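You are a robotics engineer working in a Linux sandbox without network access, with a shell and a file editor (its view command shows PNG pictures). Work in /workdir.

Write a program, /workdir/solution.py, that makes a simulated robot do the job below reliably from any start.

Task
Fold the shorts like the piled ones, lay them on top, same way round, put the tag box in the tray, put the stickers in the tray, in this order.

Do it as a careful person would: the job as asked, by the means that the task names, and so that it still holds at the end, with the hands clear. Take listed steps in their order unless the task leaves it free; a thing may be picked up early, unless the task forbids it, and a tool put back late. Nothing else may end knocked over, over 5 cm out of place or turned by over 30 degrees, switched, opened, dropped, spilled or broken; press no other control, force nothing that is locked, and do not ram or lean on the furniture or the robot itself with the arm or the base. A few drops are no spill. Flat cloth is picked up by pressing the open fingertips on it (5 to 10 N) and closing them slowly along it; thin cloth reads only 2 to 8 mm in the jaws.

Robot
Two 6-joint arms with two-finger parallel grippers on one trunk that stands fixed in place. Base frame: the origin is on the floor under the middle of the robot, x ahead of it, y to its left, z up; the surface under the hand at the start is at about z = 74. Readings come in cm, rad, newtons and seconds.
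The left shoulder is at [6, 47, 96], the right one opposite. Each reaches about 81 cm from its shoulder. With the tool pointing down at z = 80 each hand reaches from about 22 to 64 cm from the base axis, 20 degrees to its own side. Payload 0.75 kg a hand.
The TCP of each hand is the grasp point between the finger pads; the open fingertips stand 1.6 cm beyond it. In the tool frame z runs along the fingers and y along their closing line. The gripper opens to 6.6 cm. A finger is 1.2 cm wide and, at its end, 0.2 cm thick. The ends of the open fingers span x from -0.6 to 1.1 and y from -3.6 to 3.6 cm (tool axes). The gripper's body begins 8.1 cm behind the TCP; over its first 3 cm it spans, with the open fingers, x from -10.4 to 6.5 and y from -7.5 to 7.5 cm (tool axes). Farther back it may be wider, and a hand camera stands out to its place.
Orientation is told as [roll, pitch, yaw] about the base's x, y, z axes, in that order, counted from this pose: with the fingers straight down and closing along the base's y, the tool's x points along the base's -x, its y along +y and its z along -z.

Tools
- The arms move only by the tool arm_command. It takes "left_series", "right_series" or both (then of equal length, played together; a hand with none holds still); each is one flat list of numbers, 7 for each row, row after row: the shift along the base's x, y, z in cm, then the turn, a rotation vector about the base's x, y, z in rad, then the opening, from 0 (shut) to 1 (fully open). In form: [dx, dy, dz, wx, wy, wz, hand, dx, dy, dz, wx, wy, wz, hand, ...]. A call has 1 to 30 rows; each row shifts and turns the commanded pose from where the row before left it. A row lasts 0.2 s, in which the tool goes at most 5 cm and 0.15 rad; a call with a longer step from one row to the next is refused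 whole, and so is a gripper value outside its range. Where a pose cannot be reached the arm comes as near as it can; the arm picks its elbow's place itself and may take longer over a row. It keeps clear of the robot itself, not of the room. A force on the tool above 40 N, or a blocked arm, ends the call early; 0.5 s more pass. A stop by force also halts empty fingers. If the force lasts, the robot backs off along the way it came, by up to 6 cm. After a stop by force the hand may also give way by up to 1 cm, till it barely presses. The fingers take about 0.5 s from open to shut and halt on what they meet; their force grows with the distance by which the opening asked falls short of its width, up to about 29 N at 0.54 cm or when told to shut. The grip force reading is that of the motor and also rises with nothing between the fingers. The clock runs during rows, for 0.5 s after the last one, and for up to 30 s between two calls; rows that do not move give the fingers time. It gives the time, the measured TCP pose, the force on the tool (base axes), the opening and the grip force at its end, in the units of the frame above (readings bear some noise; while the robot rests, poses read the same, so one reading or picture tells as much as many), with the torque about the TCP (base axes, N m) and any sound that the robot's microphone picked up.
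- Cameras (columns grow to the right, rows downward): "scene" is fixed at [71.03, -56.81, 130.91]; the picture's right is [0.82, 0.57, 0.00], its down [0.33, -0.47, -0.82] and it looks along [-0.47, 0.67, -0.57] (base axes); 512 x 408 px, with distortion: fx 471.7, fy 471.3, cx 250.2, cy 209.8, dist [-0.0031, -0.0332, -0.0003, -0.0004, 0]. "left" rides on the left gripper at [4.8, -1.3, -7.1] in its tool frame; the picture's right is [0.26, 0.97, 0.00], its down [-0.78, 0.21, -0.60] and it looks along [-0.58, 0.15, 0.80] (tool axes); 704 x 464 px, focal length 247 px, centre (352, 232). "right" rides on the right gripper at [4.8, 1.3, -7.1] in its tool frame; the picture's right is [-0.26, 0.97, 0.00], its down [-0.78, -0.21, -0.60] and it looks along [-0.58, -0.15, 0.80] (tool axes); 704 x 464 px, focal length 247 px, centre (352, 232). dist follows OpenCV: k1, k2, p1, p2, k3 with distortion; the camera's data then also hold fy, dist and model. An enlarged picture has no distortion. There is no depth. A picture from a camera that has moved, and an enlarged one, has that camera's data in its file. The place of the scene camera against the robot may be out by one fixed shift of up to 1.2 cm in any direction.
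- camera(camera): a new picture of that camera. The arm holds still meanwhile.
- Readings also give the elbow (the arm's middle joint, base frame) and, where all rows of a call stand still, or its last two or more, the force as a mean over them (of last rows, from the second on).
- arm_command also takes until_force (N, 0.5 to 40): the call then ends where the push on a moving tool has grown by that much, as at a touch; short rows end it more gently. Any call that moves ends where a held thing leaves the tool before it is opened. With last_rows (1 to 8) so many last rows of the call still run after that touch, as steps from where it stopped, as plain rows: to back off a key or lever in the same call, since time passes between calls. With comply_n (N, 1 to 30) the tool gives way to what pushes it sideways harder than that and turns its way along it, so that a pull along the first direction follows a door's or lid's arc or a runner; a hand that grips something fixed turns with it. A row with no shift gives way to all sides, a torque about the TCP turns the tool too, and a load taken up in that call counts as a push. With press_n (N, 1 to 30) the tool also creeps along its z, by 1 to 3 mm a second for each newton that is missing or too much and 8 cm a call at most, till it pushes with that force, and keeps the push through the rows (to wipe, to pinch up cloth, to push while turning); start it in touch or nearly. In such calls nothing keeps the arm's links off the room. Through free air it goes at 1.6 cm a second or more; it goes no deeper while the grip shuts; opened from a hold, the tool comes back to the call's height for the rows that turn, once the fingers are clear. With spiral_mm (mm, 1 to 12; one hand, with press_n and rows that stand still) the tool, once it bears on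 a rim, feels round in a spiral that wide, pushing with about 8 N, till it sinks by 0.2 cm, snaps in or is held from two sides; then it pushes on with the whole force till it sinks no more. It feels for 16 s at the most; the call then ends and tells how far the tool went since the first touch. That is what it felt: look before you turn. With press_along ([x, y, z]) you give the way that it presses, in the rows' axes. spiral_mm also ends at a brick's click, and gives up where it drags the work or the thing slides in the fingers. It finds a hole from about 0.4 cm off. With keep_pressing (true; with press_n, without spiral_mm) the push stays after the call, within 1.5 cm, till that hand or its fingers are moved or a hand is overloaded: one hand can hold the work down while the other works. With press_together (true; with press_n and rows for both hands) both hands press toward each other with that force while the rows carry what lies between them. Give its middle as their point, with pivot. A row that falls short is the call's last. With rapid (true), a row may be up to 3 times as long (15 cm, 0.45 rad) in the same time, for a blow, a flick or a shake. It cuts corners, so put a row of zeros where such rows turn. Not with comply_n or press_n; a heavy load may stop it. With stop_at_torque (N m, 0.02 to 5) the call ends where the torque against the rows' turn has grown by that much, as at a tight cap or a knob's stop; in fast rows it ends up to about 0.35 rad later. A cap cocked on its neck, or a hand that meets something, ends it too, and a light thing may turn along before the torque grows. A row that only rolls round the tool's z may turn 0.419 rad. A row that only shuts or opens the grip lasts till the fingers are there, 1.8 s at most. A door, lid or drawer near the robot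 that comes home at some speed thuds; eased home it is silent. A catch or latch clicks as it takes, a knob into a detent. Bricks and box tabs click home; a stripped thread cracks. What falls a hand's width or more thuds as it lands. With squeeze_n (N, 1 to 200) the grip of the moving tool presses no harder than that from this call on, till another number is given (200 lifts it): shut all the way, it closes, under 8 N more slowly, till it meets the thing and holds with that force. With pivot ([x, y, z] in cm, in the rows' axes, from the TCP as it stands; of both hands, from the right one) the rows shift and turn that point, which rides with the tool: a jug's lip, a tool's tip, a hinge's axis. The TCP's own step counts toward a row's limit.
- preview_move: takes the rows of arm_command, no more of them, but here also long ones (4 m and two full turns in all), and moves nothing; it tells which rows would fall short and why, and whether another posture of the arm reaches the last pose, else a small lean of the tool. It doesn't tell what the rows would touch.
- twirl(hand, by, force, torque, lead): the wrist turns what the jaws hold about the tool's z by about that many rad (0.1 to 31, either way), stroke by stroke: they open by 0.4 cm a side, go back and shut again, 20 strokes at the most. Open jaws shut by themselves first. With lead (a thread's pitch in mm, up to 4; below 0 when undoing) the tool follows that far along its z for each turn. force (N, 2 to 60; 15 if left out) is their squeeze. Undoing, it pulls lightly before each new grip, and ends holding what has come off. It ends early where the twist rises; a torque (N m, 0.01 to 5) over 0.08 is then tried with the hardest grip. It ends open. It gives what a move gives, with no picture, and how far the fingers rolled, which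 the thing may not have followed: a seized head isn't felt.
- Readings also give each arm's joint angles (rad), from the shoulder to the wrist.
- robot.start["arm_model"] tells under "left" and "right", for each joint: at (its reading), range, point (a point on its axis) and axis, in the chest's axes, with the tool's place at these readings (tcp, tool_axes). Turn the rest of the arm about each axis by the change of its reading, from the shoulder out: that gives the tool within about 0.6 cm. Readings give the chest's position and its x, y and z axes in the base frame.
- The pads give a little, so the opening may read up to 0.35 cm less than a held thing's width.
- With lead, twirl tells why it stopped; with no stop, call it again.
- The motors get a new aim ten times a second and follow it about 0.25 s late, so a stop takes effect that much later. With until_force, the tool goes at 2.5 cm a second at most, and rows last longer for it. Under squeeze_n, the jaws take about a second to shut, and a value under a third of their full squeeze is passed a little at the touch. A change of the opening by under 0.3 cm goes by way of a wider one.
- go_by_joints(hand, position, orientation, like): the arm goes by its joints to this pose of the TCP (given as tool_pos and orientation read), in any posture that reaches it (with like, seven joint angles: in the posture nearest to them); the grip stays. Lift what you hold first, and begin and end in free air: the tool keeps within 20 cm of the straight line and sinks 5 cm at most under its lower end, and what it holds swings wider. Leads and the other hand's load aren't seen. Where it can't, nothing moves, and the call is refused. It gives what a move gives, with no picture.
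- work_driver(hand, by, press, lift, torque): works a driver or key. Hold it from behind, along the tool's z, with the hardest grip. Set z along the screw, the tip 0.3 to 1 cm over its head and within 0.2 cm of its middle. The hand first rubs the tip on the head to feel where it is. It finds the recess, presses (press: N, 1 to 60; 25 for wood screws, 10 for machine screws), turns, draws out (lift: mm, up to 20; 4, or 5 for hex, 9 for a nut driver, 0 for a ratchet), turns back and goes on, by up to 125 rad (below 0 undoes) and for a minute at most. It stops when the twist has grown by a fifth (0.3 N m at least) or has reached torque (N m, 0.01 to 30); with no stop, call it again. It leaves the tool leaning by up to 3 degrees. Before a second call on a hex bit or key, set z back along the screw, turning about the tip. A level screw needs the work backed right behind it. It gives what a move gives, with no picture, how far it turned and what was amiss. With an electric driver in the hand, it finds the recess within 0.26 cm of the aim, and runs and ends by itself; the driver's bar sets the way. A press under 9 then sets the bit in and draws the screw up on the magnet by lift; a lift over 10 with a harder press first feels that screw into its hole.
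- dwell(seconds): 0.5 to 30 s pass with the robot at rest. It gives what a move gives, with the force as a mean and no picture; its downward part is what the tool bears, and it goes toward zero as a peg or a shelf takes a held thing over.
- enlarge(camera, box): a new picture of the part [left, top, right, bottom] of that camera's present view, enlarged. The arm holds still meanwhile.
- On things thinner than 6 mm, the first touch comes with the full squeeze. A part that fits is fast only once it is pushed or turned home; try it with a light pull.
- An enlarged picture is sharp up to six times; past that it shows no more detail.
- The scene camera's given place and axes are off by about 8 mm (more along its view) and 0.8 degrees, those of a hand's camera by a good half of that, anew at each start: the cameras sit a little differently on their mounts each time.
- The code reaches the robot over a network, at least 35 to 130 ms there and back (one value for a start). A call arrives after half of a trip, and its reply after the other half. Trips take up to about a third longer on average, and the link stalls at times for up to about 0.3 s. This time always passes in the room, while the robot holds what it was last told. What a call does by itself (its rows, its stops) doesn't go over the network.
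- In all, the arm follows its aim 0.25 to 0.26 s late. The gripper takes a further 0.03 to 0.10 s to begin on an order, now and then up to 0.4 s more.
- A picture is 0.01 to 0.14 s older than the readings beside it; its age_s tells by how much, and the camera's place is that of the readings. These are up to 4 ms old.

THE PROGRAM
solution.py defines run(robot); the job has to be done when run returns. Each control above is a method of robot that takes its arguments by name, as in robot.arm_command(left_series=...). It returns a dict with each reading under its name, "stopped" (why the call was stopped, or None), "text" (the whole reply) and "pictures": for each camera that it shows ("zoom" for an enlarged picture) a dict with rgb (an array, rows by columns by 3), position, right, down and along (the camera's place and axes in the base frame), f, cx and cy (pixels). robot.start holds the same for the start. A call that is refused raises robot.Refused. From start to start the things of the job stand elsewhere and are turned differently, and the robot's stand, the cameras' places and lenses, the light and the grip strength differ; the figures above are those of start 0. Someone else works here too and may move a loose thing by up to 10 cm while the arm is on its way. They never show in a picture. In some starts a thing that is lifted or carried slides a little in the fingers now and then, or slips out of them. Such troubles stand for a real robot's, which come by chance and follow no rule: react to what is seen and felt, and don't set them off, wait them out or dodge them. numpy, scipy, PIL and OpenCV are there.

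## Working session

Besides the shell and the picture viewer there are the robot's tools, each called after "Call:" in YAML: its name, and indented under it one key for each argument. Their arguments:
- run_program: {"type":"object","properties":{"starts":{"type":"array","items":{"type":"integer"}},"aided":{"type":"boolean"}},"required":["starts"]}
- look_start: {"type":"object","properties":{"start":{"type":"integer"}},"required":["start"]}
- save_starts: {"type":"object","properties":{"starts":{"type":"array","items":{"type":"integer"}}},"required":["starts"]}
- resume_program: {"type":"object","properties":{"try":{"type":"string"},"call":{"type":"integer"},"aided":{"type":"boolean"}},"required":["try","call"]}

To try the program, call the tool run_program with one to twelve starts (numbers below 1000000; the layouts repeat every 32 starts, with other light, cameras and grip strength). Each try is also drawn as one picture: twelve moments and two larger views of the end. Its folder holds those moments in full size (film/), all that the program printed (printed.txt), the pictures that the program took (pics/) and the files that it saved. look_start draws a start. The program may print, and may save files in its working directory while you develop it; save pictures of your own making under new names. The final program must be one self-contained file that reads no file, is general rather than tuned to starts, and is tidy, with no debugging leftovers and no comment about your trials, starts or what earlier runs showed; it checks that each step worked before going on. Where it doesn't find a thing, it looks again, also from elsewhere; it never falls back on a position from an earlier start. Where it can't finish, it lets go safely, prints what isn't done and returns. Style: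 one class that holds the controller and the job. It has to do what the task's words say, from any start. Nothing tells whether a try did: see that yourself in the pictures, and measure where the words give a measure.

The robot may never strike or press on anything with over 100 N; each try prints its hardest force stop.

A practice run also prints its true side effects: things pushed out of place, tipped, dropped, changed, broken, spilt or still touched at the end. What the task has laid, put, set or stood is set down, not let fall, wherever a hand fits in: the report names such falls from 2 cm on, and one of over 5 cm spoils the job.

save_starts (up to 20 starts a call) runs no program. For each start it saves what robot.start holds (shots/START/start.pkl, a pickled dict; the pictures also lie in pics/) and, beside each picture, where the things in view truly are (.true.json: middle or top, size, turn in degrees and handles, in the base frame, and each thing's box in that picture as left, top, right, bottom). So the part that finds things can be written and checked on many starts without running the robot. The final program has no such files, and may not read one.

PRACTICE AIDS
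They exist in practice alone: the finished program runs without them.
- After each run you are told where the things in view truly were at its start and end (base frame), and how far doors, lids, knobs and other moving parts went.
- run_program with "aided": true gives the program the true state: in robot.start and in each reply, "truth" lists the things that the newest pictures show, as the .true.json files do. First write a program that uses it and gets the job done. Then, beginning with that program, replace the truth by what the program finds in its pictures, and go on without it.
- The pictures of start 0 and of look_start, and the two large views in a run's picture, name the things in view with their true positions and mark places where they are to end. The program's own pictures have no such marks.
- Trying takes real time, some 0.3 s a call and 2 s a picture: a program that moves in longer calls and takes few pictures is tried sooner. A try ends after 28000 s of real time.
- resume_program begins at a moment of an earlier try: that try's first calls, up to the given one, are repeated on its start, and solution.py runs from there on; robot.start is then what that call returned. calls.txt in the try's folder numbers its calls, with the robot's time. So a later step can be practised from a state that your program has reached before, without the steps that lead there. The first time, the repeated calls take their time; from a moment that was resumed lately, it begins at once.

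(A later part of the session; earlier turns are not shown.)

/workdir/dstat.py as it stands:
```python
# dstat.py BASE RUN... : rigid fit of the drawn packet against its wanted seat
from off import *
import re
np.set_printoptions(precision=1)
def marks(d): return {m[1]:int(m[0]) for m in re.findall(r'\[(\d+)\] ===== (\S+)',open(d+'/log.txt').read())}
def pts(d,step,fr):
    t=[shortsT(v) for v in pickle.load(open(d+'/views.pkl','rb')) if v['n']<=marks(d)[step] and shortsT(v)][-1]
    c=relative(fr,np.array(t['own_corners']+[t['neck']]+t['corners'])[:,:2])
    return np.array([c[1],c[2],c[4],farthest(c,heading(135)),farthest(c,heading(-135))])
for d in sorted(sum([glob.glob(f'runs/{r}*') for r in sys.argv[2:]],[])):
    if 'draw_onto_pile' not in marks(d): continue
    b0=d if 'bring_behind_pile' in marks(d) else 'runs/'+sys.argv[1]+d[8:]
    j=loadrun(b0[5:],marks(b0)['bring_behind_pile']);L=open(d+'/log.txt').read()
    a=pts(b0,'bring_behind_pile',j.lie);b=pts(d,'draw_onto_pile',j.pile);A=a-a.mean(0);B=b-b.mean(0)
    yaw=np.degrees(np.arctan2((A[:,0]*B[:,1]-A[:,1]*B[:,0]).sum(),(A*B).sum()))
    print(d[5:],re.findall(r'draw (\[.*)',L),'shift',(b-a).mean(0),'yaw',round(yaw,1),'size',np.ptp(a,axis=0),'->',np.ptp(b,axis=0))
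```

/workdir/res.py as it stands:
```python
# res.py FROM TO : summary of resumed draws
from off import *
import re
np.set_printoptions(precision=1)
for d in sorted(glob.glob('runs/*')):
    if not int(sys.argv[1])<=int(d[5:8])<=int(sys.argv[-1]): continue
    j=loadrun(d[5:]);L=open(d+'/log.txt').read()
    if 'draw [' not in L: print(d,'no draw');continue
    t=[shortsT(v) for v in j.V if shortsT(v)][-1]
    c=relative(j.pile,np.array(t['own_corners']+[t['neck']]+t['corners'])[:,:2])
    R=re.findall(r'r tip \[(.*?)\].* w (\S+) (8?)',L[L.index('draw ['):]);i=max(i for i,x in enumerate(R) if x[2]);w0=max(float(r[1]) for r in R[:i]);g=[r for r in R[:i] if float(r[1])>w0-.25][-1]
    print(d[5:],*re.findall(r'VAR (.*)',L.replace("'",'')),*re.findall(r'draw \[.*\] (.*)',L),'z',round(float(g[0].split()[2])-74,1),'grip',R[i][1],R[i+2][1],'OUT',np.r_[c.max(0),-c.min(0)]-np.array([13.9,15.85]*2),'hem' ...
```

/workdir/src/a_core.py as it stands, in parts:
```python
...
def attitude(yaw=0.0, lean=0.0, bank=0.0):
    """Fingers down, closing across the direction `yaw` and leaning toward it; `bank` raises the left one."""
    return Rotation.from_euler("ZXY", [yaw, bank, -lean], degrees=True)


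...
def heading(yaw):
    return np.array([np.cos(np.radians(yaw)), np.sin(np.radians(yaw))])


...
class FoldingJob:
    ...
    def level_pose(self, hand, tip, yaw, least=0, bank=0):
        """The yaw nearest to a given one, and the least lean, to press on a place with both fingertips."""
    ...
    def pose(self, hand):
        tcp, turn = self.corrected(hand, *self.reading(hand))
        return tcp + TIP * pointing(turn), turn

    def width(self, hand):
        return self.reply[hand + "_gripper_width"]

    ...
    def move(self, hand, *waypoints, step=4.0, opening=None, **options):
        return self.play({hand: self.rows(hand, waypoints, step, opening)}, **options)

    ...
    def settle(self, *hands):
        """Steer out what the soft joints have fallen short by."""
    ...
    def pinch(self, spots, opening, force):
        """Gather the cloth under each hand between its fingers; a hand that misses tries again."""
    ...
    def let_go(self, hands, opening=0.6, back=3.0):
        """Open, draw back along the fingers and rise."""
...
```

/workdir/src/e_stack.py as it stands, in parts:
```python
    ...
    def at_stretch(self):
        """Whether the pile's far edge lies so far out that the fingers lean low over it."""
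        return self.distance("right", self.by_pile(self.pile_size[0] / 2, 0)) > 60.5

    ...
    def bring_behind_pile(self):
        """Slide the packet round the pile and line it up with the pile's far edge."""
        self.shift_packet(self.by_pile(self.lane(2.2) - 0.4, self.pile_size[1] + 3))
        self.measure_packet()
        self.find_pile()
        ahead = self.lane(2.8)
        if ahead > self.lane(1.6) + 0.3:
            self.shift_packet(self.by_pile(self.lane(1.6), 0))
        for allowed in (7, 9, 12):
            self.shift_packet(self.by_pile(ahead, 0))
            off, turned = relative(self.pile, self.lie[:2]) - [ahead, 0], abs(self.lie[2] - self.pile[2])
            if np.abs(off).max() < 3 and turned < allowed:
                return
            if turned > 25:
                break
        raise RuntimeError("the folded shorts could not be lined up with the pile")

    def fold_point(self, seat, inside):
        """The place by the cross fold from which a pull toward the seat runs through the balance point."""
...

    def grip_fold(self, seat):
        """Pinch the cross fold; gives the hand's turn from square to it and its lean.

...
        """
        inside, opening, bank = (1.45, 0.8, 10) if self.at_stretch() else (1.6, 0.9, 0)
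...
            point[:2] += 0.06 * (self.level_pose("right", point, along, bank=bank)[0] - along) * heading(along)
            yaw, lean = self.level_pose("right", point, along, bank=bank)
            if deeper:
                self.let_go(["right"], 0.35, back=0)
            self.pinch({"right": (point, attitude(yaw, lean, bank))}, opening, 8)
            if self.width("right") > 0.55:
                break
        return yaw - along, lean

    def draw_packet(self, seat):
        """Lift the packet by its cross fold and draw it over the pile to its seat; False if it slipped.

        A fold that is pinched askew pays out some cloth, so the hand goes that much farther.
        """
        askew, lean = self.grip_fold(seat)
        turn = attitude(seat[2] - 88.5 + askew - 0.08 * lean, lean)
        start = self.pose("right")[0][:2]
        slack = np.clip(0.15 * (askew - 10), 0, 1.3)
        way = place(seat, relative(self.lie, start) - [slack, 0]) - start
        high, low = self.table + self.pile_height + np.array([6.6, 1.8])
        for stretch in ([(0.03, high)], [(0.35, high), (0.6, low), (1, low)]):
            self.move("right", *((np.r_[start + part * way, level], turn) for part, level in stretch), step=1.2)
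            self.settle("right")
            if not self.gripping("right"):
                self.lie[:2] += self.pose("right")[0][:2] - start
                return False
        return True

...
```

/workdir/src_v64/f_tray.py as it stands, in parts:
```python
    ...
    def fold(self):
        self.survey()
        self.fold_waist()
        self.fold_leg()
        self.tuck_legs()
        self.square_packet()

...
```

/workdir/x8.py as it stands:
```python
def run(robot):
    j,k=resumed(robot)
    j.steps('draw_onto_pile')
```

```bash
cd /workdir && python3 - <<'E'
p='src/e_stack.py';s=open(p).read()
a=s.index('    def sink_beside_pile');b=s.index('    def draw_packet')
s=s[:a]+'''    def grip_fold(self, seat):
        """Pinch the cross fold; gives the hand's turn from square to it and its lean.

        Slanting fingers take the fold nearer its limp end. Jaws that hold only the outer layer go in deeper.
        """
        inside, opening, bank = (1.45, 0.8, 10) if self.at_stretch() else (1.6, 0.9, 0)
        for deeper in (0, 1.2):
            point, along = self.fold_point(seat, inside + deeper), self.lie[2] - 90
            point[:2] += 0.06 * (self.level_pose("right", point, along, bank=bank)[0] - along) * heading(along)
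            yaw, lean = self.level_pose("right", point, along, bank=bank)
            if deeper:
                self.let_go(["right"], 0.35, back=0)
            self.pinch({"right": (point, attitude(yaw, lean, bank))}, opening, 8)
            if self.width("right") > 0.55:
                break
        return yaw - along, lean

'''+s[b:]
open(p,'w').write(s)
E
python3 mk3.py x8.py 070 bring_behind_pile
```

```text
070_start1 276; 070_start121 255; 070_start122 254; 070_start129 272; 070_start25 243; 070_start33 271; 070_start57 270; 070_start58 243; 070_start65 253; 070_start81 242; 070_start89 256; 070_start97 290; undefined: set() 1003975
```

Call:
resume_program:
  try: "070_start129"
  call: 272
  aided: true

```text
start 129: the program ran to its end; ended at 433 s after 7 calls; force stops 0; side effects: shorts pile is still touched; team shorts is still touched; picture: runs/072_start129/film.png
truly, at the start (base frame, cm): red shorts middle [53.8, -28.0, 74.3], its own corners (two of the hem, then the upper outer ends) [[30.0, 3.7, 74.6], [30.0, -59.7, 74.6], [78.0, -47.8, 74.7], [77.9, -8.5, 75.1]], the middle of its top edge [78.0, -28.0, 74.2], 100% lying open; tag box middle [31.6, 14.6, 75.4], turned 27.0 degrees; order tray top [53.0, 16.0, 74.4], turned -90.0 degrees; stickers middle [40.9, 11.5, 75.3], turned 91.0 degrees; tray middle [53.0, 16.0, 76.0], turned -90.0 degrees
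truly, at the end (base frame, cm): red shorts middle [80.6, -77.6, 74.9], its own corners (two of the hem, then the upper outer ends) [[82.4, -95.6, 74.4], [87.4, -95.9, 74.4], [96.6, -83.7, 74.5], [95.9, -82.1, 76.5]], the middle of its top edge [96.1, -64.0, 74.9], 32% lying open; tag box middle [31.6, 14.6, 75.4], turned 27.0 degrees; order tray top [53.0, 16.0, 74.4], turned -90.0 degrees; stickers middle [40.9, 11.5, 75.3], turned 91.0 degrees; folded red shorts middle [50.5, -79.8, 74.8], turned -91.0 degrees; folded red shorts middle [51.2, -78.4, 76.2], turned -89.0 degrees
```

```bash
cd /workdir; d=$(ls -d runs/* | tail -1); echo $d; sed -n '/draw \[/,/stack/p' $d/log.txt | cut -c1-125 | sed -n '7,26p'; tail -3 $d/log.txt; python3 res.py 71 99
```

```text
runs/072_start129
[278]   . r tip [ 69.6 -79.2  75.2] goal [ 69.6 -79.1  75.2] F [-9.5, 4.6, 11.8] w 0.39 8 
[279]   . r tip [ 69.6 -79.2  75.2] goal [ 69.6 -79.1  75.2] F [-11.4, 4.6, 11.6] w 0.39  
[279] pinched 0.39
[279] Traceback (most recent call last):
  File "solution.py", line 1130, in steps
    for n in names: (getattr(s,n)() if isinstance(n,str) else getattr(s,n[0])(*n[1:]));s.mark(n)
                     ~~~~~~~~~~~~^^
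  File "solution.py", line 1152, in draw_onto_pile
    def draw_onto_pile(s): s.lay_on_pile()
                           ~~~~~~~~~~~~~^^
  File "solution.py", line 889, in lay_on_pile
    if self.draw_packet(seat):
       ~~~~~~~~~~~~~~~~^^^^^^
  File "solution.py", line 1154, in draw_packet
    far=s.at_stretch();p=s.fold_point(seat,1.35 if far else 1.6)[:2];s.note('draw',relative(s.lie,p),*s.level_pose('right',np
                                                                                                                             
  File "solution.py", line 871, in draw_packet
    askew, lean = self.grip_fold(seat)
                  ~~~~~~~~~~~~~~^^^^^^
  File "solution.py", line 858, in grip_fold
RuntimeError: the right hand cannot press at [ 71. -80.  75.]

[279] ===== fail 432.5
071_start129 -56.67 40 z 1.7 grip 0.39 0.39 OUT [ 2.9 -1.8  3.   2.7] hem [ -0.2 -17.8] [  3.7 -18.5] h 3.1 0.32 Traceback (most recent call last):
  File "/workdir/res.py", line 7, in <module>
    j=loadrun(d[5:]);L=open(d+'/log.txt').read()
  File "/workdir/off.py", line 11, in loadrun
    j.V=pickle.load(open(d+'views.pkl','rb'));j.dir=d;return j
                    ~~~~^^^^^^^^^^^^^^^^^^^^
FileNotFoundError: [Errno 2] No such file or directory: '/workdir/runs/072_start129/views.pkl'
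```

```bash
cd /workdir && python3 - <<'E'
p='src/e_stack.py';s=open(p).read()
a=s.index('    def grip_fold');b=s.index('    def draw_packet')
s=s[:a]+'''    def grip_fold(self, seat):
        """Pinch the cross fold; gives the hand's turn from square to it and its lean.

        Slanting fingers take the fold nearer its limp end. Jaws that got only the outer layer draw it
        toward the pile and pinch again, deeper in the fold.
        """
        inside, opening, bank = (1.45, 0.8, 10) if self.at_stretch() else (1.6, 0.9, 0)
        point, along = self.fold_point(seat, inside), self.lie[2] - 90
        point[:2] += 0.06 * (self.level_pose("right", point, along, bank=bank)[0] - along) * heading(along)
        yaw, lean = self.level_pose("right", point, along, bank=bank)
        spot = point, attitude(yaw, lean, bank)
        self.pinch({"right": spot}, opening, 8)
        if self.width("right") < 0.55:
            start = self.pose("right")[0]
            self.move("right", (start + np.r_[1.4 * heading(along - 90), 0.8], spot[1]), step=0.6)
            self.settle("right")
            self.lie[:2] += (self.pose("right")[0] - start)[:2]
            self.let_go(["right"], 0.3, back=0)
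            self.pinch({"right": spot}, opening, 8)
        return yaw - along, lean

'''+s[b:]
open(p,'w').write(s)
E
python3 mk3.py x8.py 070 bring_behind_pile
```

```text
070_start1 276; 070_start121 255; 070_start122 254; 070_start129 272; 070_start25 243; 070_start33 271; 070_start57 270; 070_start58 243; 070_start65 253; 070_start81 242; 070_start89 256; 070_start97 290; undefined: set() 1004226
```

Call:
resume_program:
  try: "070_start129"
  call: 272
  aided: true

```text
start 129: the program ran to its end; ended at 485 s after 40 calls; force stops 0; side effects: none; picture: runs/073_start129/film.png
truly, at the start (base frame, cm): red shorts middle [53.8, -28.0, 74.3], its own corners (two of the hem, then the upper outer ends) [[30.0, 3.7, 74.6], [30.0, -59.7, 74.6], [78.0, -47.8, 74.7], [77.9, -8.5, 75.1]], the middle of its top edge [78.0, -28.0, 74.2], 100% lying open; tag box middle [31.6, 14.6, 75.4], turned 27.0 degrees; order tray top [53.0, 16.0, 74.4], turned -90.0 degrees; stickers middle [40.9, 11.5, 75.3], turned 91.0 degrees; tray middle [53.0, 16.0, 76.0], turned -90.0 degrees
truly, at the end (base frame, cm): red shorts middle [51.1, -78.7, 78.0], its own corners (two of the hem, then the upper outer ends) [[53.2, -96.0, 76.9], [56.1, -96.6, 75.4], [65.3, -86.7, 74.6], [62.1, -87.8, 79.2]], the middle of its top edge [67.6, -70.0, 78.0], 30% lying open; tag box middle [31.6, 14.6, 75.4], turned 27.0 degrees; order tray top [53.0, 16.0, 74.4], turned -90.0 degrees; stickers middle [40.9, 11.5, 75.3], turned 91.0 degrees; folded red shorts middle [49.7, -78.7, 76.4], turned -88.0 degrees; folded red shorts middle [49.2, -80.0, 74.8], turned -90.0 degrees
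```

```bash
cd /workdir; d=$(ls -d runs/* | tail -1); echo $d; sed -n '/draw \[/,/stack/p' $d/log.txt | cut -c1-125 | sed -n '7,28p'; tail -3 $d/log.txt; python3 res.py 73 99
```

```text
runs/073_start129
[278]   . r tip [ 69.6 -79.2  75.2] goal [ 69.6 -79.1  75.2] F [-10.6, 4.6, 11.6] w 0.39 8 
[279]   . r tip [ 69.7 -79.2  75.2] goal [ 69.6 -79.1  75.2] F [-11.5, 4.2, 11.2] w 0.39  
[279] pinched 0.39
[280]   . r tip [ 68.7 -78.6  75.2] goal [ 68.3 -79.1  76. ] F [13.1, -3.8, 2.0] w 0.39  
[281]   . r tip [ 68.3 -78.6  75.2] goal [ 68.3 -79.1  76. ] F [12.7, -2.9, 0.9] w 0.39  
[282]   . r tip [ 68.1 -78.7  75.3] goal [ 68.3 -79.1  76. ] F [8.6, -1.6, -0.2] w 0.39  
[283]   . r tip [ 67.9 -78.8  75.3] goal [ 68.3 -79.1  76. ] F [7.0, -0.7, -1.8] w 0.39  
[284]   . r tip [ 67.9 -79.   75.5] goal [ 68.3 -79.1  76. ] F [6.4, -0.4, -1.5] w 1.98  
[285]   . r tip [ 67.2 -80.2  81.2] goal [ 68.3 -79.1  83. ] F [6.5, -2.1, -5.0] w 2.0  
[286]   . r tip [ 68.8 -80.3  78. ] goal [ 69.6 -79.1  77.2] F [-2.0, 0.7, 3.0] w 5.28  
[287]   . r tip [ 69.2 -79.4  77. ] goal [ 69.6 -79.1  77.2] F [-10.5, 3.1, 3.6] w 5.28  
[288]   . r tip [ 69.6 -79.2  77.2] goal [ 69.6 -79.1  77.2] F [-11.8, 5.3, 2.9] w 5.3  
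[289]   . r tip [ 69.8 -79.2  75.6] goal [ 69.6 -79.1  75.6] F [-10.8, 5.7, 10.4] w 5.3 8 
[290]   . r tip [ 69.8 -79.2  75.6] goal [ 69.6 -79.1  75.6] F [-11.9, 4.4, 11.2] w 5.3 8 
[291]   . r tip [ 70.2 -79.5  75.3] goal [ 69.6 -79.1  75.3] F [-8.8, 2.4, 11.3] w 0.7 8 
[292]   . r tip [ 70.2 -79.5  75.3] goal [ 69.6 -79.1  75.3] F [-8.8, 3.4, 10.5] w 0.7  
[292] pinched 0.7
[293]   . r tip [ 69.  -79.1  79.2] goal [ 69.3 -79.5  83.7] F [2.8, -1.0, -6.3] w 0.6  
[294]   . r tip [ 69.5 -79.3  80.7] goal [ 69.3 -79.5  83.7] F [2.3, -0.7, -4.7] w 0.6  
[295]   . r tip [ 69.6 -79.5  82.8] goal [ 69.3 -79.5  83.7] F [8.1, -2.4, -5.5] w 0.47  
[296]   . r tip [ 69.6 -79.6  83.5] goal [ 69.3 -79.5  83.7] F [17.6, -6.9, -5.2] w 0.47  
[297]   . r tip [ 42.  -79.1  81. ] goal [ 41.3 -79.1  78.9] F [6.2, -4.2, -5.2] w 0.47  
[311]   . r tip [ 38.1 -75.5 112.4] goal [ 38.3 -75.1 114. ] F [0.0, 1.3, -3.0] w 6.6  
[312] stack [2.1 0.1 2.6 2.3]
[312] ===== draw_onto_pile 485.0
073_start129 -56.67 40 z 1.6 grip 0.7 0.6 OUT [ 2.2 -2.6  1.8  2.6] hem [  2.1 -17.9] [  5.  -18.5] h 3.6 0.3 
```

```bash
cd /workdir && python3 - <<'E'
p='src/e_stack.py';s=open(p).read()
a=s.index('    def grip_fold');b=s.index('    def draw_packet')
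s=s[:a]+'''    def grip_fold(self, seat):
        """Pinch the cross fold; gives the hand's turn from square to it and its lean.

        Slanting fingers take the fold nearer its limp end.
        """
        inside, opening, bank = (1.45, 0.8, 10) if self.at_stretch() else (1.6, 0.9, 0)
        point, along = self.fold_point(seat, inside), self.lie[2] - 90
        askew = self.level_pose("right", point, along, bank=bank)[0] - along
        point[:2] += np.interp(askew, [0, 18, 30], [0, 1.1, 0.7]) * heading(along)
        yaw, lean = self.level_pose("right", point, along, bank=bank)
        self.pinch({"right": (point, attitude(yaw, lean, bank))}, opening, 8)
        return yaw - along, lean

'''+s[b:]
s=s.replace('slack = np.clip(0.15 * (askew - 10), 0, 1.3)','slack = np.interp(askew, [10, 15], [0, 0.6]) + (0.7 if self.width("right") < 0.55 else 0)')
s=s.replace('A fold that is pinched askew pays out','A fold that is pinched askew or thinly pays out')
open(p,'w').write(s)
E
python3 mk3.py x8.py 070 bring_behind_pile
```

```text
070_start1 276; 070_start121 255; 070_start122 254; 070_start129 272; 070_start25 243; 070_start33 271; 070_start57 270; 070_start58 243; 070_start65 253; 070_start81 242; 070_start89 256; 070_start97 290; undefined: set() 1003834
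```

Call:
resume_program:
  try: "070_start129"
  call: 272
  aided: true

```text
start 129: the program ran to its end; ended at 462 s after 27 calls; force stops 0; side effects: none; picture: runs/074_start129/film.png
truly, at the start (base frame, cm): red shorts middle [53.8, -28.0, 74.3], its own corners (two of the hem, then the upper outer ends) [[30.0, 3.7, 74.6], [30.0, -59.7, 74.6], [78.0, -47.8, 74.7], [77.9, -8.5, 75.1]], the middle of its top edge [78.0, -28.0, 74.2], 100% lying open; tag box middle [31.6, 14.6, 75.4], turned 27.0 degrees; order tray top [53.0, 16.0, 74.4], turned -90.0 degrees; stickers middle [40.9, 11.5, 75.3], turned 91.0 degrees; tray middle [53.0, 16.0, 76.0], turned -90.0 degrees
truly, at the end (base frame, cm): red shorts middle [50.9, -76.3, 78.1], its own corners (two of the hem, then the upper outer ends) [[56.1, -92.8, 77.8], [59.7, -93.0, 76.1], [67.6, -81.2, 76.8], [64.9, -81.3, 79.4]], the middle of its top edge [65.4, -62.5, 78.9], 32% lying open; tag box middle [31.6, 14.6, 75.4], turned 27.0 degrees; order tray top [53.0, 16.0, 74.4], turned -90.0 degrees; stickers middle [40.9, 11.5, 75.3], turned 91.0 degrees; folded red shorts middle [51.2, -78.5, 76.4], turned -88.0 degrees; folded red shorts middle [50.6, -79.9, 74.8], turned -91.0 degrees
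```

Call:
resume_program:
  try: "070_start97"
  call: 290
  aided: true

```text
start 97: the program ran to its end; ended at 477 s after 27 calls; force stops 0; side effects: none; picture: runs/075_start97/film.png
truly, at the start (base frame, cm): red shorts middle [53.8, -28.0, 74.3], its own corners (two of the hem, then the upper outer ends) [[30.0, 3.7, 74.6], [30.0, -59.7, 74.6], [78.0, -47.8, 74.7], [77.9, -8.5, 75.1]], the middle of its top edge [78.0, -28.0, 74.2], 100% lying open; tag box middle [31.6, 14.6, 75.4], turned 27.0 degrees; order tray top [53.0, 16.0, 74.4], turned -90.0 degrees; stickers middle [40.9, 11.5, 75.3], turned 91.0 degrees; tray middle [53.0, 16.0, 76.0], turned -90.0 degrees
truly, at the end (base frame, cm): red shorts middle [50.6, -76.2, 78.1], its own corners (two of the hem, then the upper outer ends) [[56.8, -94.1, 77.4], [57.5, -93.3, 78.5], [66.3, -81.1, 77.4], [64.7, -82.0, 79.4]], the middle of its top edge [65.3, -63.0, 79.1], 31% lying open; tag box middle [31.6, 14.6, 75.4], turned 27.0 degrees; order tray top [53.0, 16.0, 74.4], turned -90.0 degrees; stickers middle [40.9, 11.5, 75.3], turned 91.0 degrees; folded red shorts middle [50.8, -78.5, 76.4], turned -87.0 degrees
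```

Call:
resume_program:
  try: "070_start65"
  call: 253
  aided: true

```text
start 65: the program ran to its end; ended at 418 s after 27 calls; force stops 0; side effects: none; picture: runs/076_start65/film.png
truly, at the start (base frame, cm): red shorts middle [53.8, -28.0, 74.3], its own corners (two of the hem, then the upper outer ends) [[30.0, 3.7, 74.6], [30.0, -59.7, 74.6], [78.0, -47.8, 74.7], [77.9, -8.5, 75.1]], the middle of its top edge [78.0, -28.0, 74.2], 100% lying open; tag box middle [31.6, 14.6, 75.4], turned 27.0 degrees; order tray top [53.0, 16.0, 74.4], turned -90.0 degrees; stickers middle [40.9, 11.5, 75.3], turned 91.0 degrees; tray middle [53.0, 16.0, 76.0], turned -90.0 degrees
truly, at the end (base frame, cm): red shorts middle [50.6, -76.3, 78.2], its own corners (two of the hem, then the upper outer ends) [[56.5, -91.8, 77.3], [59.4, -93.2, 76.3], [66.2, -81.8, 77.4], [63.8, -82.0, 79.1]], the middle of its top edge [64.9, -63.1, 79.2], 31% lying open; tag box middle [31.6, 14.6, 75.4], turned 27.0 degrees; order tray top [53.0, 16.0, 74.4], turned -90.0 degrees; stickers middle [40.9, 11.5, 75.3], turned 91.0 degrees; folded red shorts middle [50.8, -78.5, 76.4], turned -88.0 degrees
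```

```bash
cd /workdir; python3 res.py 74 99; python3 dstat.py 070 074 075 076 077
```

```text
074_start129 -56.67 40 z 2.1 grip 0.39 0.39 OUT [ 2.4 -0.1 -1.6 -1. ] hem [  4.9 -14.7] [  8.5 -14.8] h 3.0 0.32 
075_start97 -63.18 40 z 2.2 grip 0.53 0.44 OUT [ 1.2 -0.7 -0.4  0.4] hem [  5.8 -16.2] [  6.5 -15.4] h 2.8 0.31 
076_start65 -57.17 43 z 1.9 grip 0.37 0.35 OUT [ 0.9 -0.8 -0.  -0.7] hem [  5.3 -13.8] [  8.2 -15.2] h 3.5 0.31 
074_start129 ['[-12.1   1.6] -56.67 40'] shift [0.5 0.7] yaw 1.9 size [28.3 32.3] -> [28.5 30.6]
075_start97 ['[-11.9   1.9] -63.18 40'] shift [-0.4  0.4] yaw -1.0 size [27.2 31.9] -> [28.6 30.5]
076_start65 ['[-11.8   1.6] -57.17 43'] shift [-0.2  0.9] yaw -0.5 size [28.2 31.9] -> [28.7 30.2]
```

```bash
cd /workdir && python3 - <<'E'
p='src/e_stack.py';s=open(p).read()
s=s.replace('if np.abs(off).max() < 3 and turned < allowed:','if (np.abs(off) < [allowed / 5, 3]).all() and turned < allowed:')
open(p,'w').write(s)
E
cat src/*.py > solution.py; awk 'length>120' solution.py; python3 -m py_compile solution.py && cp solution.py final_077.py; python3 -m pyflakes solution.py 2>&1 | head; sed -n '15,100p' src/e_stack.py
```

```text
python3.13: No module named pyflakes
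    def at_stretch(self):
        """Whether the pile's far edge lies so far out that the fingers lean low over it."""
        return self.distance("right", self.by_pile(self.pile_size[0] / 2, 0)) > 60.5

    def lane(self, least_gap):
        """How far behind the pile's middle the packet leaves room for a finger, as far as there is space."""
        gap = 3.4 if self.at_stretch() else 3
        touching = self.pile_size[0] / 2 - self.packet_shape[:, 0].min()
        space = FARTHEST - place(self.by_pile(touching, 0), self.packet_shape)[:, 0].max()
        return touching + np.clip(space, least_gap, gap)

    def bring_behind_pile(self):
        """Slide the packet round the pile and line it up with the pile's far edge."""
        self.shift_packet(self.by_pile(self.lane(2.2) - 0.4, self.pile_size[1] + 3))
        self.measure_packet()
        self.find_pile()
        ahead = self.lane(2.8)
        if ahead > self.lane(1.6) + 0.3:
            self.shift_packet(self.by_pile(self.lane(1.6), 0))
        for allowed in (7, 9, 12):
            self.shift_packet(self.by_pile(ahead, 0))
            off, turned = relative(self.pile, self.lie[:2]) - [ahead, 0], abs(self.lie[2] - self.pile[2])
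            if (np.abs(off) < [allowed / 5, 3]).all() and turned < allowed:
                return
            if turned > 25:
                break
        raise RuntimeError("the folded shorts could not be lined up with the pile")

    def fold_point(self, seat, inside):
        """The place by the cross fold from which a pull toward the seat runs through the balance point."""
        middle = self.balance_point()
        fold = self.packet_shape[np.abs(self.packet_shape[:, 1] - middle[1]) < 2, 0].min()
        point = np.array([fold + inside, middle[1]])
        for _ in range(3):
            way = point - relative(seat, place(self.lie, point))
            point[1] = middle[1] + (point[0] - middle[0]) * way[1] / way[0]
        on_pile = relative(self.pile, place(self.lie, point))[0] < self.pile_size[0] / 2
        return np.r_[place(self.lie, point), self.table + 1.2 + on_pile * self.pile_height]

    def grip_fold(self, seat):
        """Pinch the cross fold; gives the hand's turn from square to it and its lean.

        Slanting fingers take the fold nearer its limp end.
        """
        inside, opening, bank = (1.45, 0.8, 10) if self.at_stretch() else (1.6, 0.9, 0)
        point, along = self.fold_point(seat, inside), self.lie[2] - 90
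        askew = self.level_pose("right", point, along, bank=bank)[0] - along
        point[:2] += np.interp(askew, [0, 18, 30], [0, 1.1, 0.7]) * heading(along)
        yaw, lean = self.level_pose("right", point, along, bank=bank)
        self.pinch({"right": (point, attitude(yaw, lean, bank))}, opening, 8)
        return yaw - along, lean

    def draw_packet(self, seat):
        """Lift the packet by its cross fold and draw it over the pile to its seat; False if it slipped.

        A fold that is pinched askew or thinly pays out some cloth, so the hand goes that much farther.
        """
        askew, lean = self.grip_fold(seat)
        turn = attitude(seat[2] - 88.5 + askew - 0.08 * lean, lean)
        start = self.pose("right")[0][:2]
        slack = np.interp(askew, [10, 15], [0, 0.6]) + (0.7 if self.width("right") < 0.55 else 0)
        way = place(seat, relative(self.lie, start) - [slack, 0]) - start
        high, low = self.table + self.pile_height + np.array([6.6, 1.8])
        for stretch in ([(0.03, high)], [(0.35, high), (0.6, low), (1, low)]):
            self.move("right", *((np.r_[start + part * way, level], turn) for part, level in stretch), step=1.2)
            self.settle("right")
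            if not self.gripping("right"):
                self.lie[:2] += self.pose("right")[0][:2] - start
                return False
        return True

    def lay_on_pile(self):
        """Draw the packet onto the pile, stroke its raised fold down and look whether it lies flush."""
        seat = self.by_pile(0.9, 0)
        for _ in range(3):
            if self.draw_packet(seat):
                break
            self.let_go(["right"])
        else:
            raise RuntimeError("the folded shorts slipped from the fingers")
        self.stroke(3.5 * heading(seat[2] + 180), 0.3)
        self.let_go(["right"], 0.8)
        if self.overhang().max() > 4:
            raise RuntimeError("the shorts do not lie flush with the pile")
```

Call:
run_program:
  starts: [140,141,142,143,144,145,146,147,148,149,150,151]

```text
start 140: the program ran to its end; ended at 497 s after 341 calls; force stops 0; side effects: none; picture: runs/077_start140/film.png
truly, at the start (base frame, cm): red shorts middle [48.8, -33.0, 74.3], its own corners (two of the hem, then the upper outer ends) [[25.0, -1.3, 74.6], [25.0, -64.7, 74.6], [73.0, -52.8, 74.7], [72.9, -13.5, 75.1]], the middle of its top edge [73.0, -33.0, 74.2], 100% lying open; tag box middle [37.1, 26.2, 75.4], turned 78.0 degrees; order tray top [48.0, 11.0, 74.4], turned -90.0 degrees; stickers middle [30.8, 8.0, 75.3], turned -66.0 degrees; tray middle [48.0, 11.0, 76.0], turned -90.0 degrees
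truly, at the end (base frame, cm): red shorts middle [39.3, -81.1, 78.1], its own corners (two of the hem, then the upper outer ends) [[47.6, -96.9, 77.3], [48.6, -98.4, 77.8], [54.8, -86.0, 77.8], [52.7, -85.5, 79.2]], the middle of its top edge [52.9, -66.6, 78.4], 31% lying open; tag box middle [47.5, 8.5, 75.8], turned 178.0 degrees; order tray top [48.0, 11.1, 74.4], turned -90.0 degrees; stickers middle [47.9, 14.8, 75.7], turned -157.0 degrees

start 141: the program ran to its end; ended at 522 s after 343 calls; force stops 0; side effects: none; picture: runs/077_start141/film.png
truly, at the start (base frame, cm): red shorts middle [48.8, -28.0, 74.3], its own corners (two of the hem, then the upper outer ends) [[25.0, 3.7, 74.6], [25.0, -59.7, 74.6], [73.0, -47.8, 74.7], [72.9, -8.5, 75.1]], the middle of its top edge [73.0, -28.0, 74.2], 100% lying open; tag box middle [25.2, 8.7, 75.4], turned 3.0 degrees; order tray top [48.0, 16.0, 74.4], turned -90.0 degrees; stickers middle [34.9, 13.4, 75.3], turned 163.0 degrees; tray middle [48.0, 16.0, 76.0], turned -90.0 degrees
truly, at the end (base frame, cm): red shorts middle [37.1, -77.8, 78.1], its own corners (two of the hem, then the upper outer ends) [[43.3, -94.6, 77.4], [45.9, -95.7, 76.4], [52.0, -84.6, 77.7], [50.2, -82.4, 79.2]], the middle of its top edge [51.9, -64.8, 77.6], 32% lying open; tag box middle [47.7, 13.4, 75.8], turned 1.0 degrees; order tray top [48.0, 16.0, 74.4], turned -90.0 degrees; stickers middle [47.8, 19.9, 75.7], turned 73.0 degrees

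start 142: the program ran to its end; ended at 548 s after 357 calls; force stops 0; side effects: none; picture: runs/077_start142/film.png
truly, at the start (base frame, cm): red shorts middle [48.8, -38.0, 74.3], its own corners (two of the hem, then the upper outer ends) [[25.0, -6.3, 74.6], [25.0, -69.7, 74.6], [73.0, -57.8, 74.7], [72.9, -18.5, 75.1]], the middle of its top edge [73.0, -38.0, 74.2], 100% lying open; tag box middle [33.0, 21.7, 75.4], turned 142.0 degrees; order tray top [48.0, 6.0, 74.4], turned -90.0 degrees; stickers middle [34.6, -0.9, 75.3], turned 122.0 degrees; tray middle [48.0, 6.0, 76.0], turned -90.0 degrees
truly, at the end (base frame, cm): red shorts middle [40.9, -85.4, 78.1], its own corners (two of the hem, then the upper outer ends) [[49.2, -101.6, 77.5], [52.5, -100.5, 77.3], [57.1, -88.1, 77.6], [55.2, -89.0, 79.4]], the middle of its top edge [53.7, -70.0, 79.1], 32% lying open; tag box middle [48.1, 3.3, 75.8], turned -179.0 degrees; order tray top [48.0, 6.0, 74.4], turned -90.0 degrees; stickers middle [47.8, 10.1, 75.7], turned 34.0 degrees

start 143: the program ran to its end; ended at 515 s after 358 calls; force stops 0; side effects: none; picture: runs/077_start143/film.png
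truly, at the start (base frame, cm): red shorts middle [48.8, -38.0, 74.3], its own corners (two of the hem, then the upper outer ends) [[25.0, -6.3, 74.6], [25.0, -69.7, 74.6], [73.0, -57.8, 74.7], [72.9, -18.5, 75.1]], the middle of its top edge [73.0, -38.0, 74.2], 100% lying open; tag box middle [33.7, 9.7, 75.4], turned 105.0 degrees; order tray top [48.0, 6.0, 74.4], turned -90.0 degrees; stickers middle [32.0, -1.5, 75.3], turned 155.0 degrees; tray middle [48.0, 6.0, 76.0], turned -90.0 degrees
truly, at the end (base frame, cm): red shorts middle [40.0, -85.3, 78.1], its own corners (two of the hem, then the upper outer ends) [[47.2, -102.9, 77.3], [47.9, -101.4, 78.2], [55.4, -90.6, 77.5], [54.0, -92.2, 78.8]], the middle of its top edge [55.2, -73.4, 79.4], 31% lying open; tag box middle [48.3, 3.3, 75.8], turned 180.0 degrees; order tray top [48.0, 6.0, 74.4], turned -90.0 degrees; stickers middle [47.9, 9.7, 75.7], turned 65.0 degrees

start 144: the program ran to its end; ended at 485 s after 329 calls; force stops 0; side effects: none; picture: runs/077_start144/film.png
truly, at the start (base frame, cm): red shorts middle [43.8, -33.0, 74.3], its own corners (two of the hem, then the upper outer ends) [[20.0, -1.3, 74.6], [20.0, -64.7, 74.6], [68.0, -52.8, 74.7], [67.9, -13.5, 75.1]], the middle of its top edge [68.0, -33.0, 74.2], 100% lying open; tag box middle [38.2, 24.6, 75.4], turned -177.0 degrees; order tray top [43.0, 11.0, 74.4], turned -90.0 degrees; stickers middle [23.7, 16.9, 75.3], turned 84.0 degrees; tray middle [43.0, 11.0, 76.0], turned -90.0 degrees
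truly, at the end (base frame, cm): red shorts middle [34.6, -80.3, 78.1], its own corners (two of the hem, then the upper outer ends) [[39.5, -99.1, 76.8], [40.7, -97.2, 78.8], [49.7, -86.3, 77.4], [47.7, -88.6, 78.5]], the middle of its top edge [50.6, -69.6, 79.2], 32% lying open; tag box middle [42.7, 8.3, 75.8], turned -180.0 degrees; order tray top [43.0, 11.0, 74.4], turned -90.0 degrees; stickers middle [42.8, 14.7, 75.7], turned -7.0 degrees

start 145: the program ran to its end; ended at 466 s after 318 calls; force stops 0; side effects: none; picture: runs/077_start145/film.png
truly, at the start (base frame, cm): red shorts middle [48.8, -33.0, 74.3], its own corners (two of the hem, then the upper outer ends) [[25.0, -1.3, 74.6], [25.0, -64.7, 74.6], [73.0, -52.8, 74.7], [72.9, -13.5, 75.1]], the middle of its top edge [73.0, -33.0, 74.2], 100% lying open; tag box middle [32.5, 17.0, 75.4], turned -133.0 degrees; order tray top [48.0, 11.0, 74.4], turned -90.0 degrees; stickers middle [35.4, 4.8, 75.3], turned 6.0 degrees; tray middle [48.0, 11.0, 76.0], turned -90.0 degrees
truly, at the end (base frame, cm): red shorts middle [43.8, -81.8, 78.2], its own corners (two of the hem, then the upper outer ends) [[50.3, -94.8, 77.3], [52.7, -99.8, 77.3], [59.8, -88.4, 77.8], [58.0, -86.8, 78.9]], the middle of its top edge [59.3, -68.8, 78.0], 32% lying open; tag box middle [47.8, 8.4, 75.8], turned 179.0 degrees; order tray top [48.0, 11.0, 74.4], turned -90.0 degrees; stickers middle [47.6, 14.8, 75.7], turned -82.0 degrees

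start 146: the program ran to its end; ended at 519 s after 361 calls; force stops 0; side effects: none; picture: runs/077_start146/film.png
truly, at the start (base frame, cm): red shorts middle [48.8, -28.0, 74.3], its own corners (two of the hem, then the upper outer ends) [[25.0, 3.7, 74.6], [25.0, -59.7, 74.6], [73.0, -47.8, 74.7], [72.9, -8.5, 75.1]], the middle of its top edge [73.0, -28.0, 74.2], 100% lying open; tag box middle [34.5, 8.0, 75.4], turned -19.0 degrees; order tray top [48.0, 16.0, 74.4], turned -90.0 degrees; stickers middle [44.7, 31.4, 75.3], turned -64.0 degrees; tray middle [48.0, 16.0, 76.0], turned -90.0 degrees
truly, at the end (base frame, cm): red shorts middle [38.0, -75.8, 78.1], its own corners (two of the hem, then the upper outer ends) [[42.7, -93.7, 77.0], [45.2, -93.3, 78.0], [53.7, -81.5, 77.6], [50.4, -83.2, 78.7]], the middle of its top edge [53.7, -64.1, 79.1], 32% lying open; tag box middle [47.8, 13.4, 75.8], turned 1.0 degrees; order tray top [48.0, 16.0, 74.4], turned -90.0 degrees; stickers middle [48.0, 20.1, 75.7], turned -160.0 degrees

start 147: the program ran to its end; ended at 522 s after 353 calls; force stops 0; side effects: none; picture: runs/077_start147/film.png
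truly, at the start (base frame, cm): red shorts middle [53.8, -28.0, 74.3], its own corners (two of the hem, then the upper outer ends) [[30.0, 3.7, 74.6], [30.0, -59.7, 74.6], [78.0, -47.8, 74.7], [77.9, -8.5, 75.1]], the middle of its top edge [78.0, -28.0, 74.2], 100% lying open; tag box middle [41.7, 30.0, 75.4], turned 110.0 degrees; order tray top [53.0, 16.0, 74.4], turned -90.0 degrees; stickers middle [39.2, 14.9, 75.3], turned -32.0 degrees; tray middle [53.0, 16.0, 76.0], turned -90.0 degrees
truly, at the end (base frame, cm): red shorts middle [43.0, -76.8, 78.1], its own corners (two of the hem, then the upper outer ends) [[50.6, -93.4, 76.9], [51.7, -94.1, 77.9], [58.3, -82.3, 77.7], [56.1, -82.6, 78.8]], the middle of its top edge [57.3, -63.1, 78.4], 30% lying open; tag box middle [52.4, 13.3, 75.8], turned 179.0 degrees; order tray top [53.0, 16.0, 74.4], turned -90.0 degrees; stickers middle [53.1, 19.4, 75.7], turned -123.0 degrees

start 148: the program ran to its end; ended at 546 s after 355 calls; force stops 0; side effects: none; picture: runs/077_start148/film.png
truly, at the start (base frame, cm): red shorts middle [48.8, -23.0, 74.3], its own corners (two of the hem, then the upper outer ends) [[25.0, 8.7, 74.6], [25.0, -54.7, 74.6], [73.0, -42.8, 74.7], [72.9, -3.5, 75.1]], the middle of its top edge [73.0, -23.0, 74.2], 100% lying open; tag box middle [32.9, 35.0, 75.4], turned -180.0 degrees; order tray top [48.0, 21.0, 74.4], turned -90.0 degrees; stickers middle [35.0, 15.1, 75.3], turned -150.0 degrees; tray middle [48.0, 21.0, 76.0], turned -90.0 degrees
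truly, at the end (base frame, cm): red shorts middle [39.6, -70.6, 78.1], its own corners (two of the hem, then the upper outer ends) [[44.9, -87.7, 78.0], [45.9, -88.8, 78.4], [54.7, -77.9, 77.5], [52.8, -77.5, 79.2]], the middle of its top edge [55.8, -58.6, 78.6], 31% lying open; tag box middle [47.9, 18.2, 75.8], turned -178.0 degrees; order tray top [48.0, 21.0, 74.4], turned -90.0 degrees; stickers middle [47.9, 25.1, 75.7], turned 116.0 degrees; tray middle [48.0, 21.0, 76.0], turned -90.0 degrees

start 149: the program ran to its end; ended at 491 s after 333 calls; force stops 0; side effects: none; picture: runs/077_start149/film.png
truly, at the start (base frame, cm): red shorts middle [48.8, -18.0, 74.3], its own corners (two of the hem, then the upper outer ends) [[25.0, 13.7, 74.6], [25.0, -49.7, 74.6], [73.0, -37.8, 74.7], [72.9, 1.5, 75.1]], the middle of its top edge [73.0, -18.0, 74.2], 100% lying open; tag box middle [28.6, 39.3, 75.4], turned -65.0 degrees; order tray top [48.0, 26.0, 74.4], turned -90.0 degrees; stickers middle [26.4, 25.8, 75.3], turned -14.0 degrees; tray middle [48.0, 26.0, 76.0], turned -90.0 degrees
truly, at the end (base frame, cm): red shorts middle [41.3, -65.9, 78.1], its own corners (two of the hem, then the upper outer ends) [[49.9, -81.6, 78.0], [50.3, -82.8, 78.4], [57.2, -69.6, 77.5], [55.2, -70.6, 78.7]], the middle of its top edge [54.8, -51.2, 78.9], 31% lying open; tag box middle [47.7, 23.3, 75.8], turned 0.0 degrees; order tray top [48.0, 26.0, 74.4], turned -90.0 degrees; stickers middle [47.9, 30.1, 75.7], turned -104.0 degrees; tray middle [48.0, 26.0, 76.0], turned -90.0 degrees; folded red shorts middle [43.3, -67.3, 76.4], turned -84.0 degrees

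start 150: the program ran to its end; ended at 474 s after 323 calls; force stops 0; side effects: none; picture: runs/077_start150/film.png
truly, at the start (base frame, cm): red shorts middle [43.8, -33.0, 74.3], its own corners (two of the hem, then the upper outer ends) [[20.0, -1.3, 74.6], [20.0, -64.7, 74.6], [68.0, -52.8, 74.7], [67.9, -13.5, 75.1]], the middle of its top edge [68.0, -33.0, 74.2], 100% lying open; tag box middle [27.6, 18.5, 75.4], turned -67.0 degrees; order tray top [43.0, 11.0, 74.4], turned -90.0 degrees; stickers middle [28.9, 4.6, 75.3], turned 87.0 degrees; tray middle [43.0, 11.0, 76.0], turned -90.0 degrees
truly, at the end (base frame, cm): red shorts middle [37.4, -80.1, 78.1], its own corners (two of the hem, then the upper outer ends) [[43.8, -98.2, 77.6], [44.7, -96.6, 78.5], [52.6, -85.2, 77.6], [50.6, -87.6, 78.7]], the middle of its top edge [52.8, -68.6, 79.4], 31% lying open; tag box middle [42.7, 8.4, 75.8], turned -1.0 degrees; order tray top [43.0, 11.0, 74.4], turned -90.0 degrees; stickers middle [43.1, 14.9, 75.7], turned -4.0 degrees

start 151: the program ran to its end; ended at 501 s after 346 calls; force stops 0; side effects: none; picture: runs/077_start151/film.png
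truly, at the start (base frame, cm): red shorts middle [53.8, -18.0, 74.3], its own corners (two of the hem, then the upper outer ends) [[30.0, 13.7, 74.6], [30.0, -49.7, 74.6], [78.0, -37.8, 74.7], [77.9, 1.5, 75.1]], the middle of its top edge [78.0, -18.0, 74.2], 100% lying open; tag box middle [37.6, 37.5, 75.4], turned -171.0 degrees; order tray top [53.0, 26.0, 74.4], turned -90.0 degrees; stickers middle [35.3, 24.2, 75.3], turned 133.0 degrees; tray middle [53.0, 26.0, 76.0], turned -90.0 degrees
truly, at the end (base frame, cm): red shorts middle [45.3, -66.3, 78.1], its own corners (two of the hem, then the upper outer ends) [[52.3, -83.1, 77.3], [53.5, -83.3, 78.4], [60.4, -70.8, 77.8], [59.6, -72.7, 78.5]], the middle of its top edge [59.8, -53.2, 78.7], 30% lying open; tag box middle [52.9, 23.2, 75.8], turned -179.0 degrees; order tray top [53.0, 26.0, 74.4], turned -90.0 degrees; stickers middle [53.2, 29.7, 75.7], turned 43.0 degrees; tray middle [53.0, 26.0, 76.0], turned -90.0 degrees
```

```bash
cd /workdir && python3 - <<'E'
s=open('ends.py').read().rstrip().rstrip('}')
s+='''\
'077_start140':"47.6 -96.9 48.6 -98.4 54.8 -86.0 52.7 -85.5 52.9 -66.6",
'077_start141':"43.3 -94.6 45.9 -95.7 52.0 -84.6 50.2 -82.4 51.9 -64.8",
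'077_start142':"49.2 -101.6 52.5 -100.5 57.1 -88.1 55.2 -89.0 53.7 -70.0",
'077_start143':"47.2 -102.9 47.9 -101.4 55.4 -90.6 54.0 -92.2 55.2 -73.4",
'077_start144':"39.5 -99.1 40.7 -97.2 49.7 -86.3 47.7 -88.6 50.6 -69.6",
'077_start145':"50.3 -94.8 52.7 -99.8 59.8 -88.4 58.0 -86.8 59.3 -68.8",
'077_start146':"42.7 -93.7 45.2 -93.3 53.7 -81.5 50.4 -83.2 53.7 -64.1",
'077_start147':"50.6 -93.4 51.7 -94.1 58.3 -82.3 56.1 -82.6 57.3 -63.1",
'077_start148':"44.9 -87.7 45.9 -88.8 54.7 -77.9 52.8 -77.5 55.8 -58.6",
'077_start149':"49.9 -81.6 50.3 -82.8 57.2 -69.6 55.2 -70.6 54.8 -51.2",
'077_start150':"43.8 -98.2 44.7 -96.6 52.6 -85.2 50.6 -87.6 52.8 -68.6",
'077_start151':"52.3 -83.1 53.5 -83.3 60.4 -70.8 59.6 -72.7 59.8 -53.2",
}
'''
open('ends.py','w').write(s)
E
python3 una.py 077; cat runs/077*/printed.txt
```

```text
077_start140 seen overhang far/left/near/right [-0.5 -0.3  1.1  1.6] true far/left/right [-0.9 -1.1  0.7]
077_start141 seen overhang far/left/near/right [-0.  -0.2  0.9  1. ] true far/left/right [-0.3 -1.3  0.4]
077_start142 seen overhang far/left/near/right [ 0.3  0.5  1.3 -0. ] true far/left/right [ 0.3 -0.2 -0.9]
077_start143 seen overhang far/left/near/right [-0.9  0.1  1.9  0.7] true far/left/right [-1.  -1.3 -0.6]
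077_start144 seen overhang far/left/near/right [ 0.5 -0.   0.1  1.1] true far/left/right [ 0.5 -1.6  0.4]
077_start145 seen overhang far/left/near/right [-0.5 -0.   3.   1.4] true far/left/right [-1.5 -1.7  0.6]
077_start146 seen overhang far/left/near/right [ 1.  -0.1  1.7  1.3] true far/left/right [ 0.3 -2.6  0.6]
077_start147 seen overhang far/left/near/right [-0.2 -0.2  0.6  1.8] true far/left/right [-0.5 -1.4  0.4]
077_start148 seen overhang far/left/near/right [ 1.3 -0.3  0.5  2.2] true far/left/right [ 1.  -2.2  0.9]
077_start149 seen overhang far/left/near/right [ 0.  -0.2  1.1  1.8] true far/left/right [-0.5 -1.3  0.4]
077_start150 seen overhang far/left/near/right [ 0.4 -0.4  0.3  1.1] true far/left/right [ 0.1 -1.7  0.1]
077_start151 seen overhang far/left/near/right [-1.  -0.   1.6  0.7] true far/left/right [-1.3 -0.8 -0.8]
```

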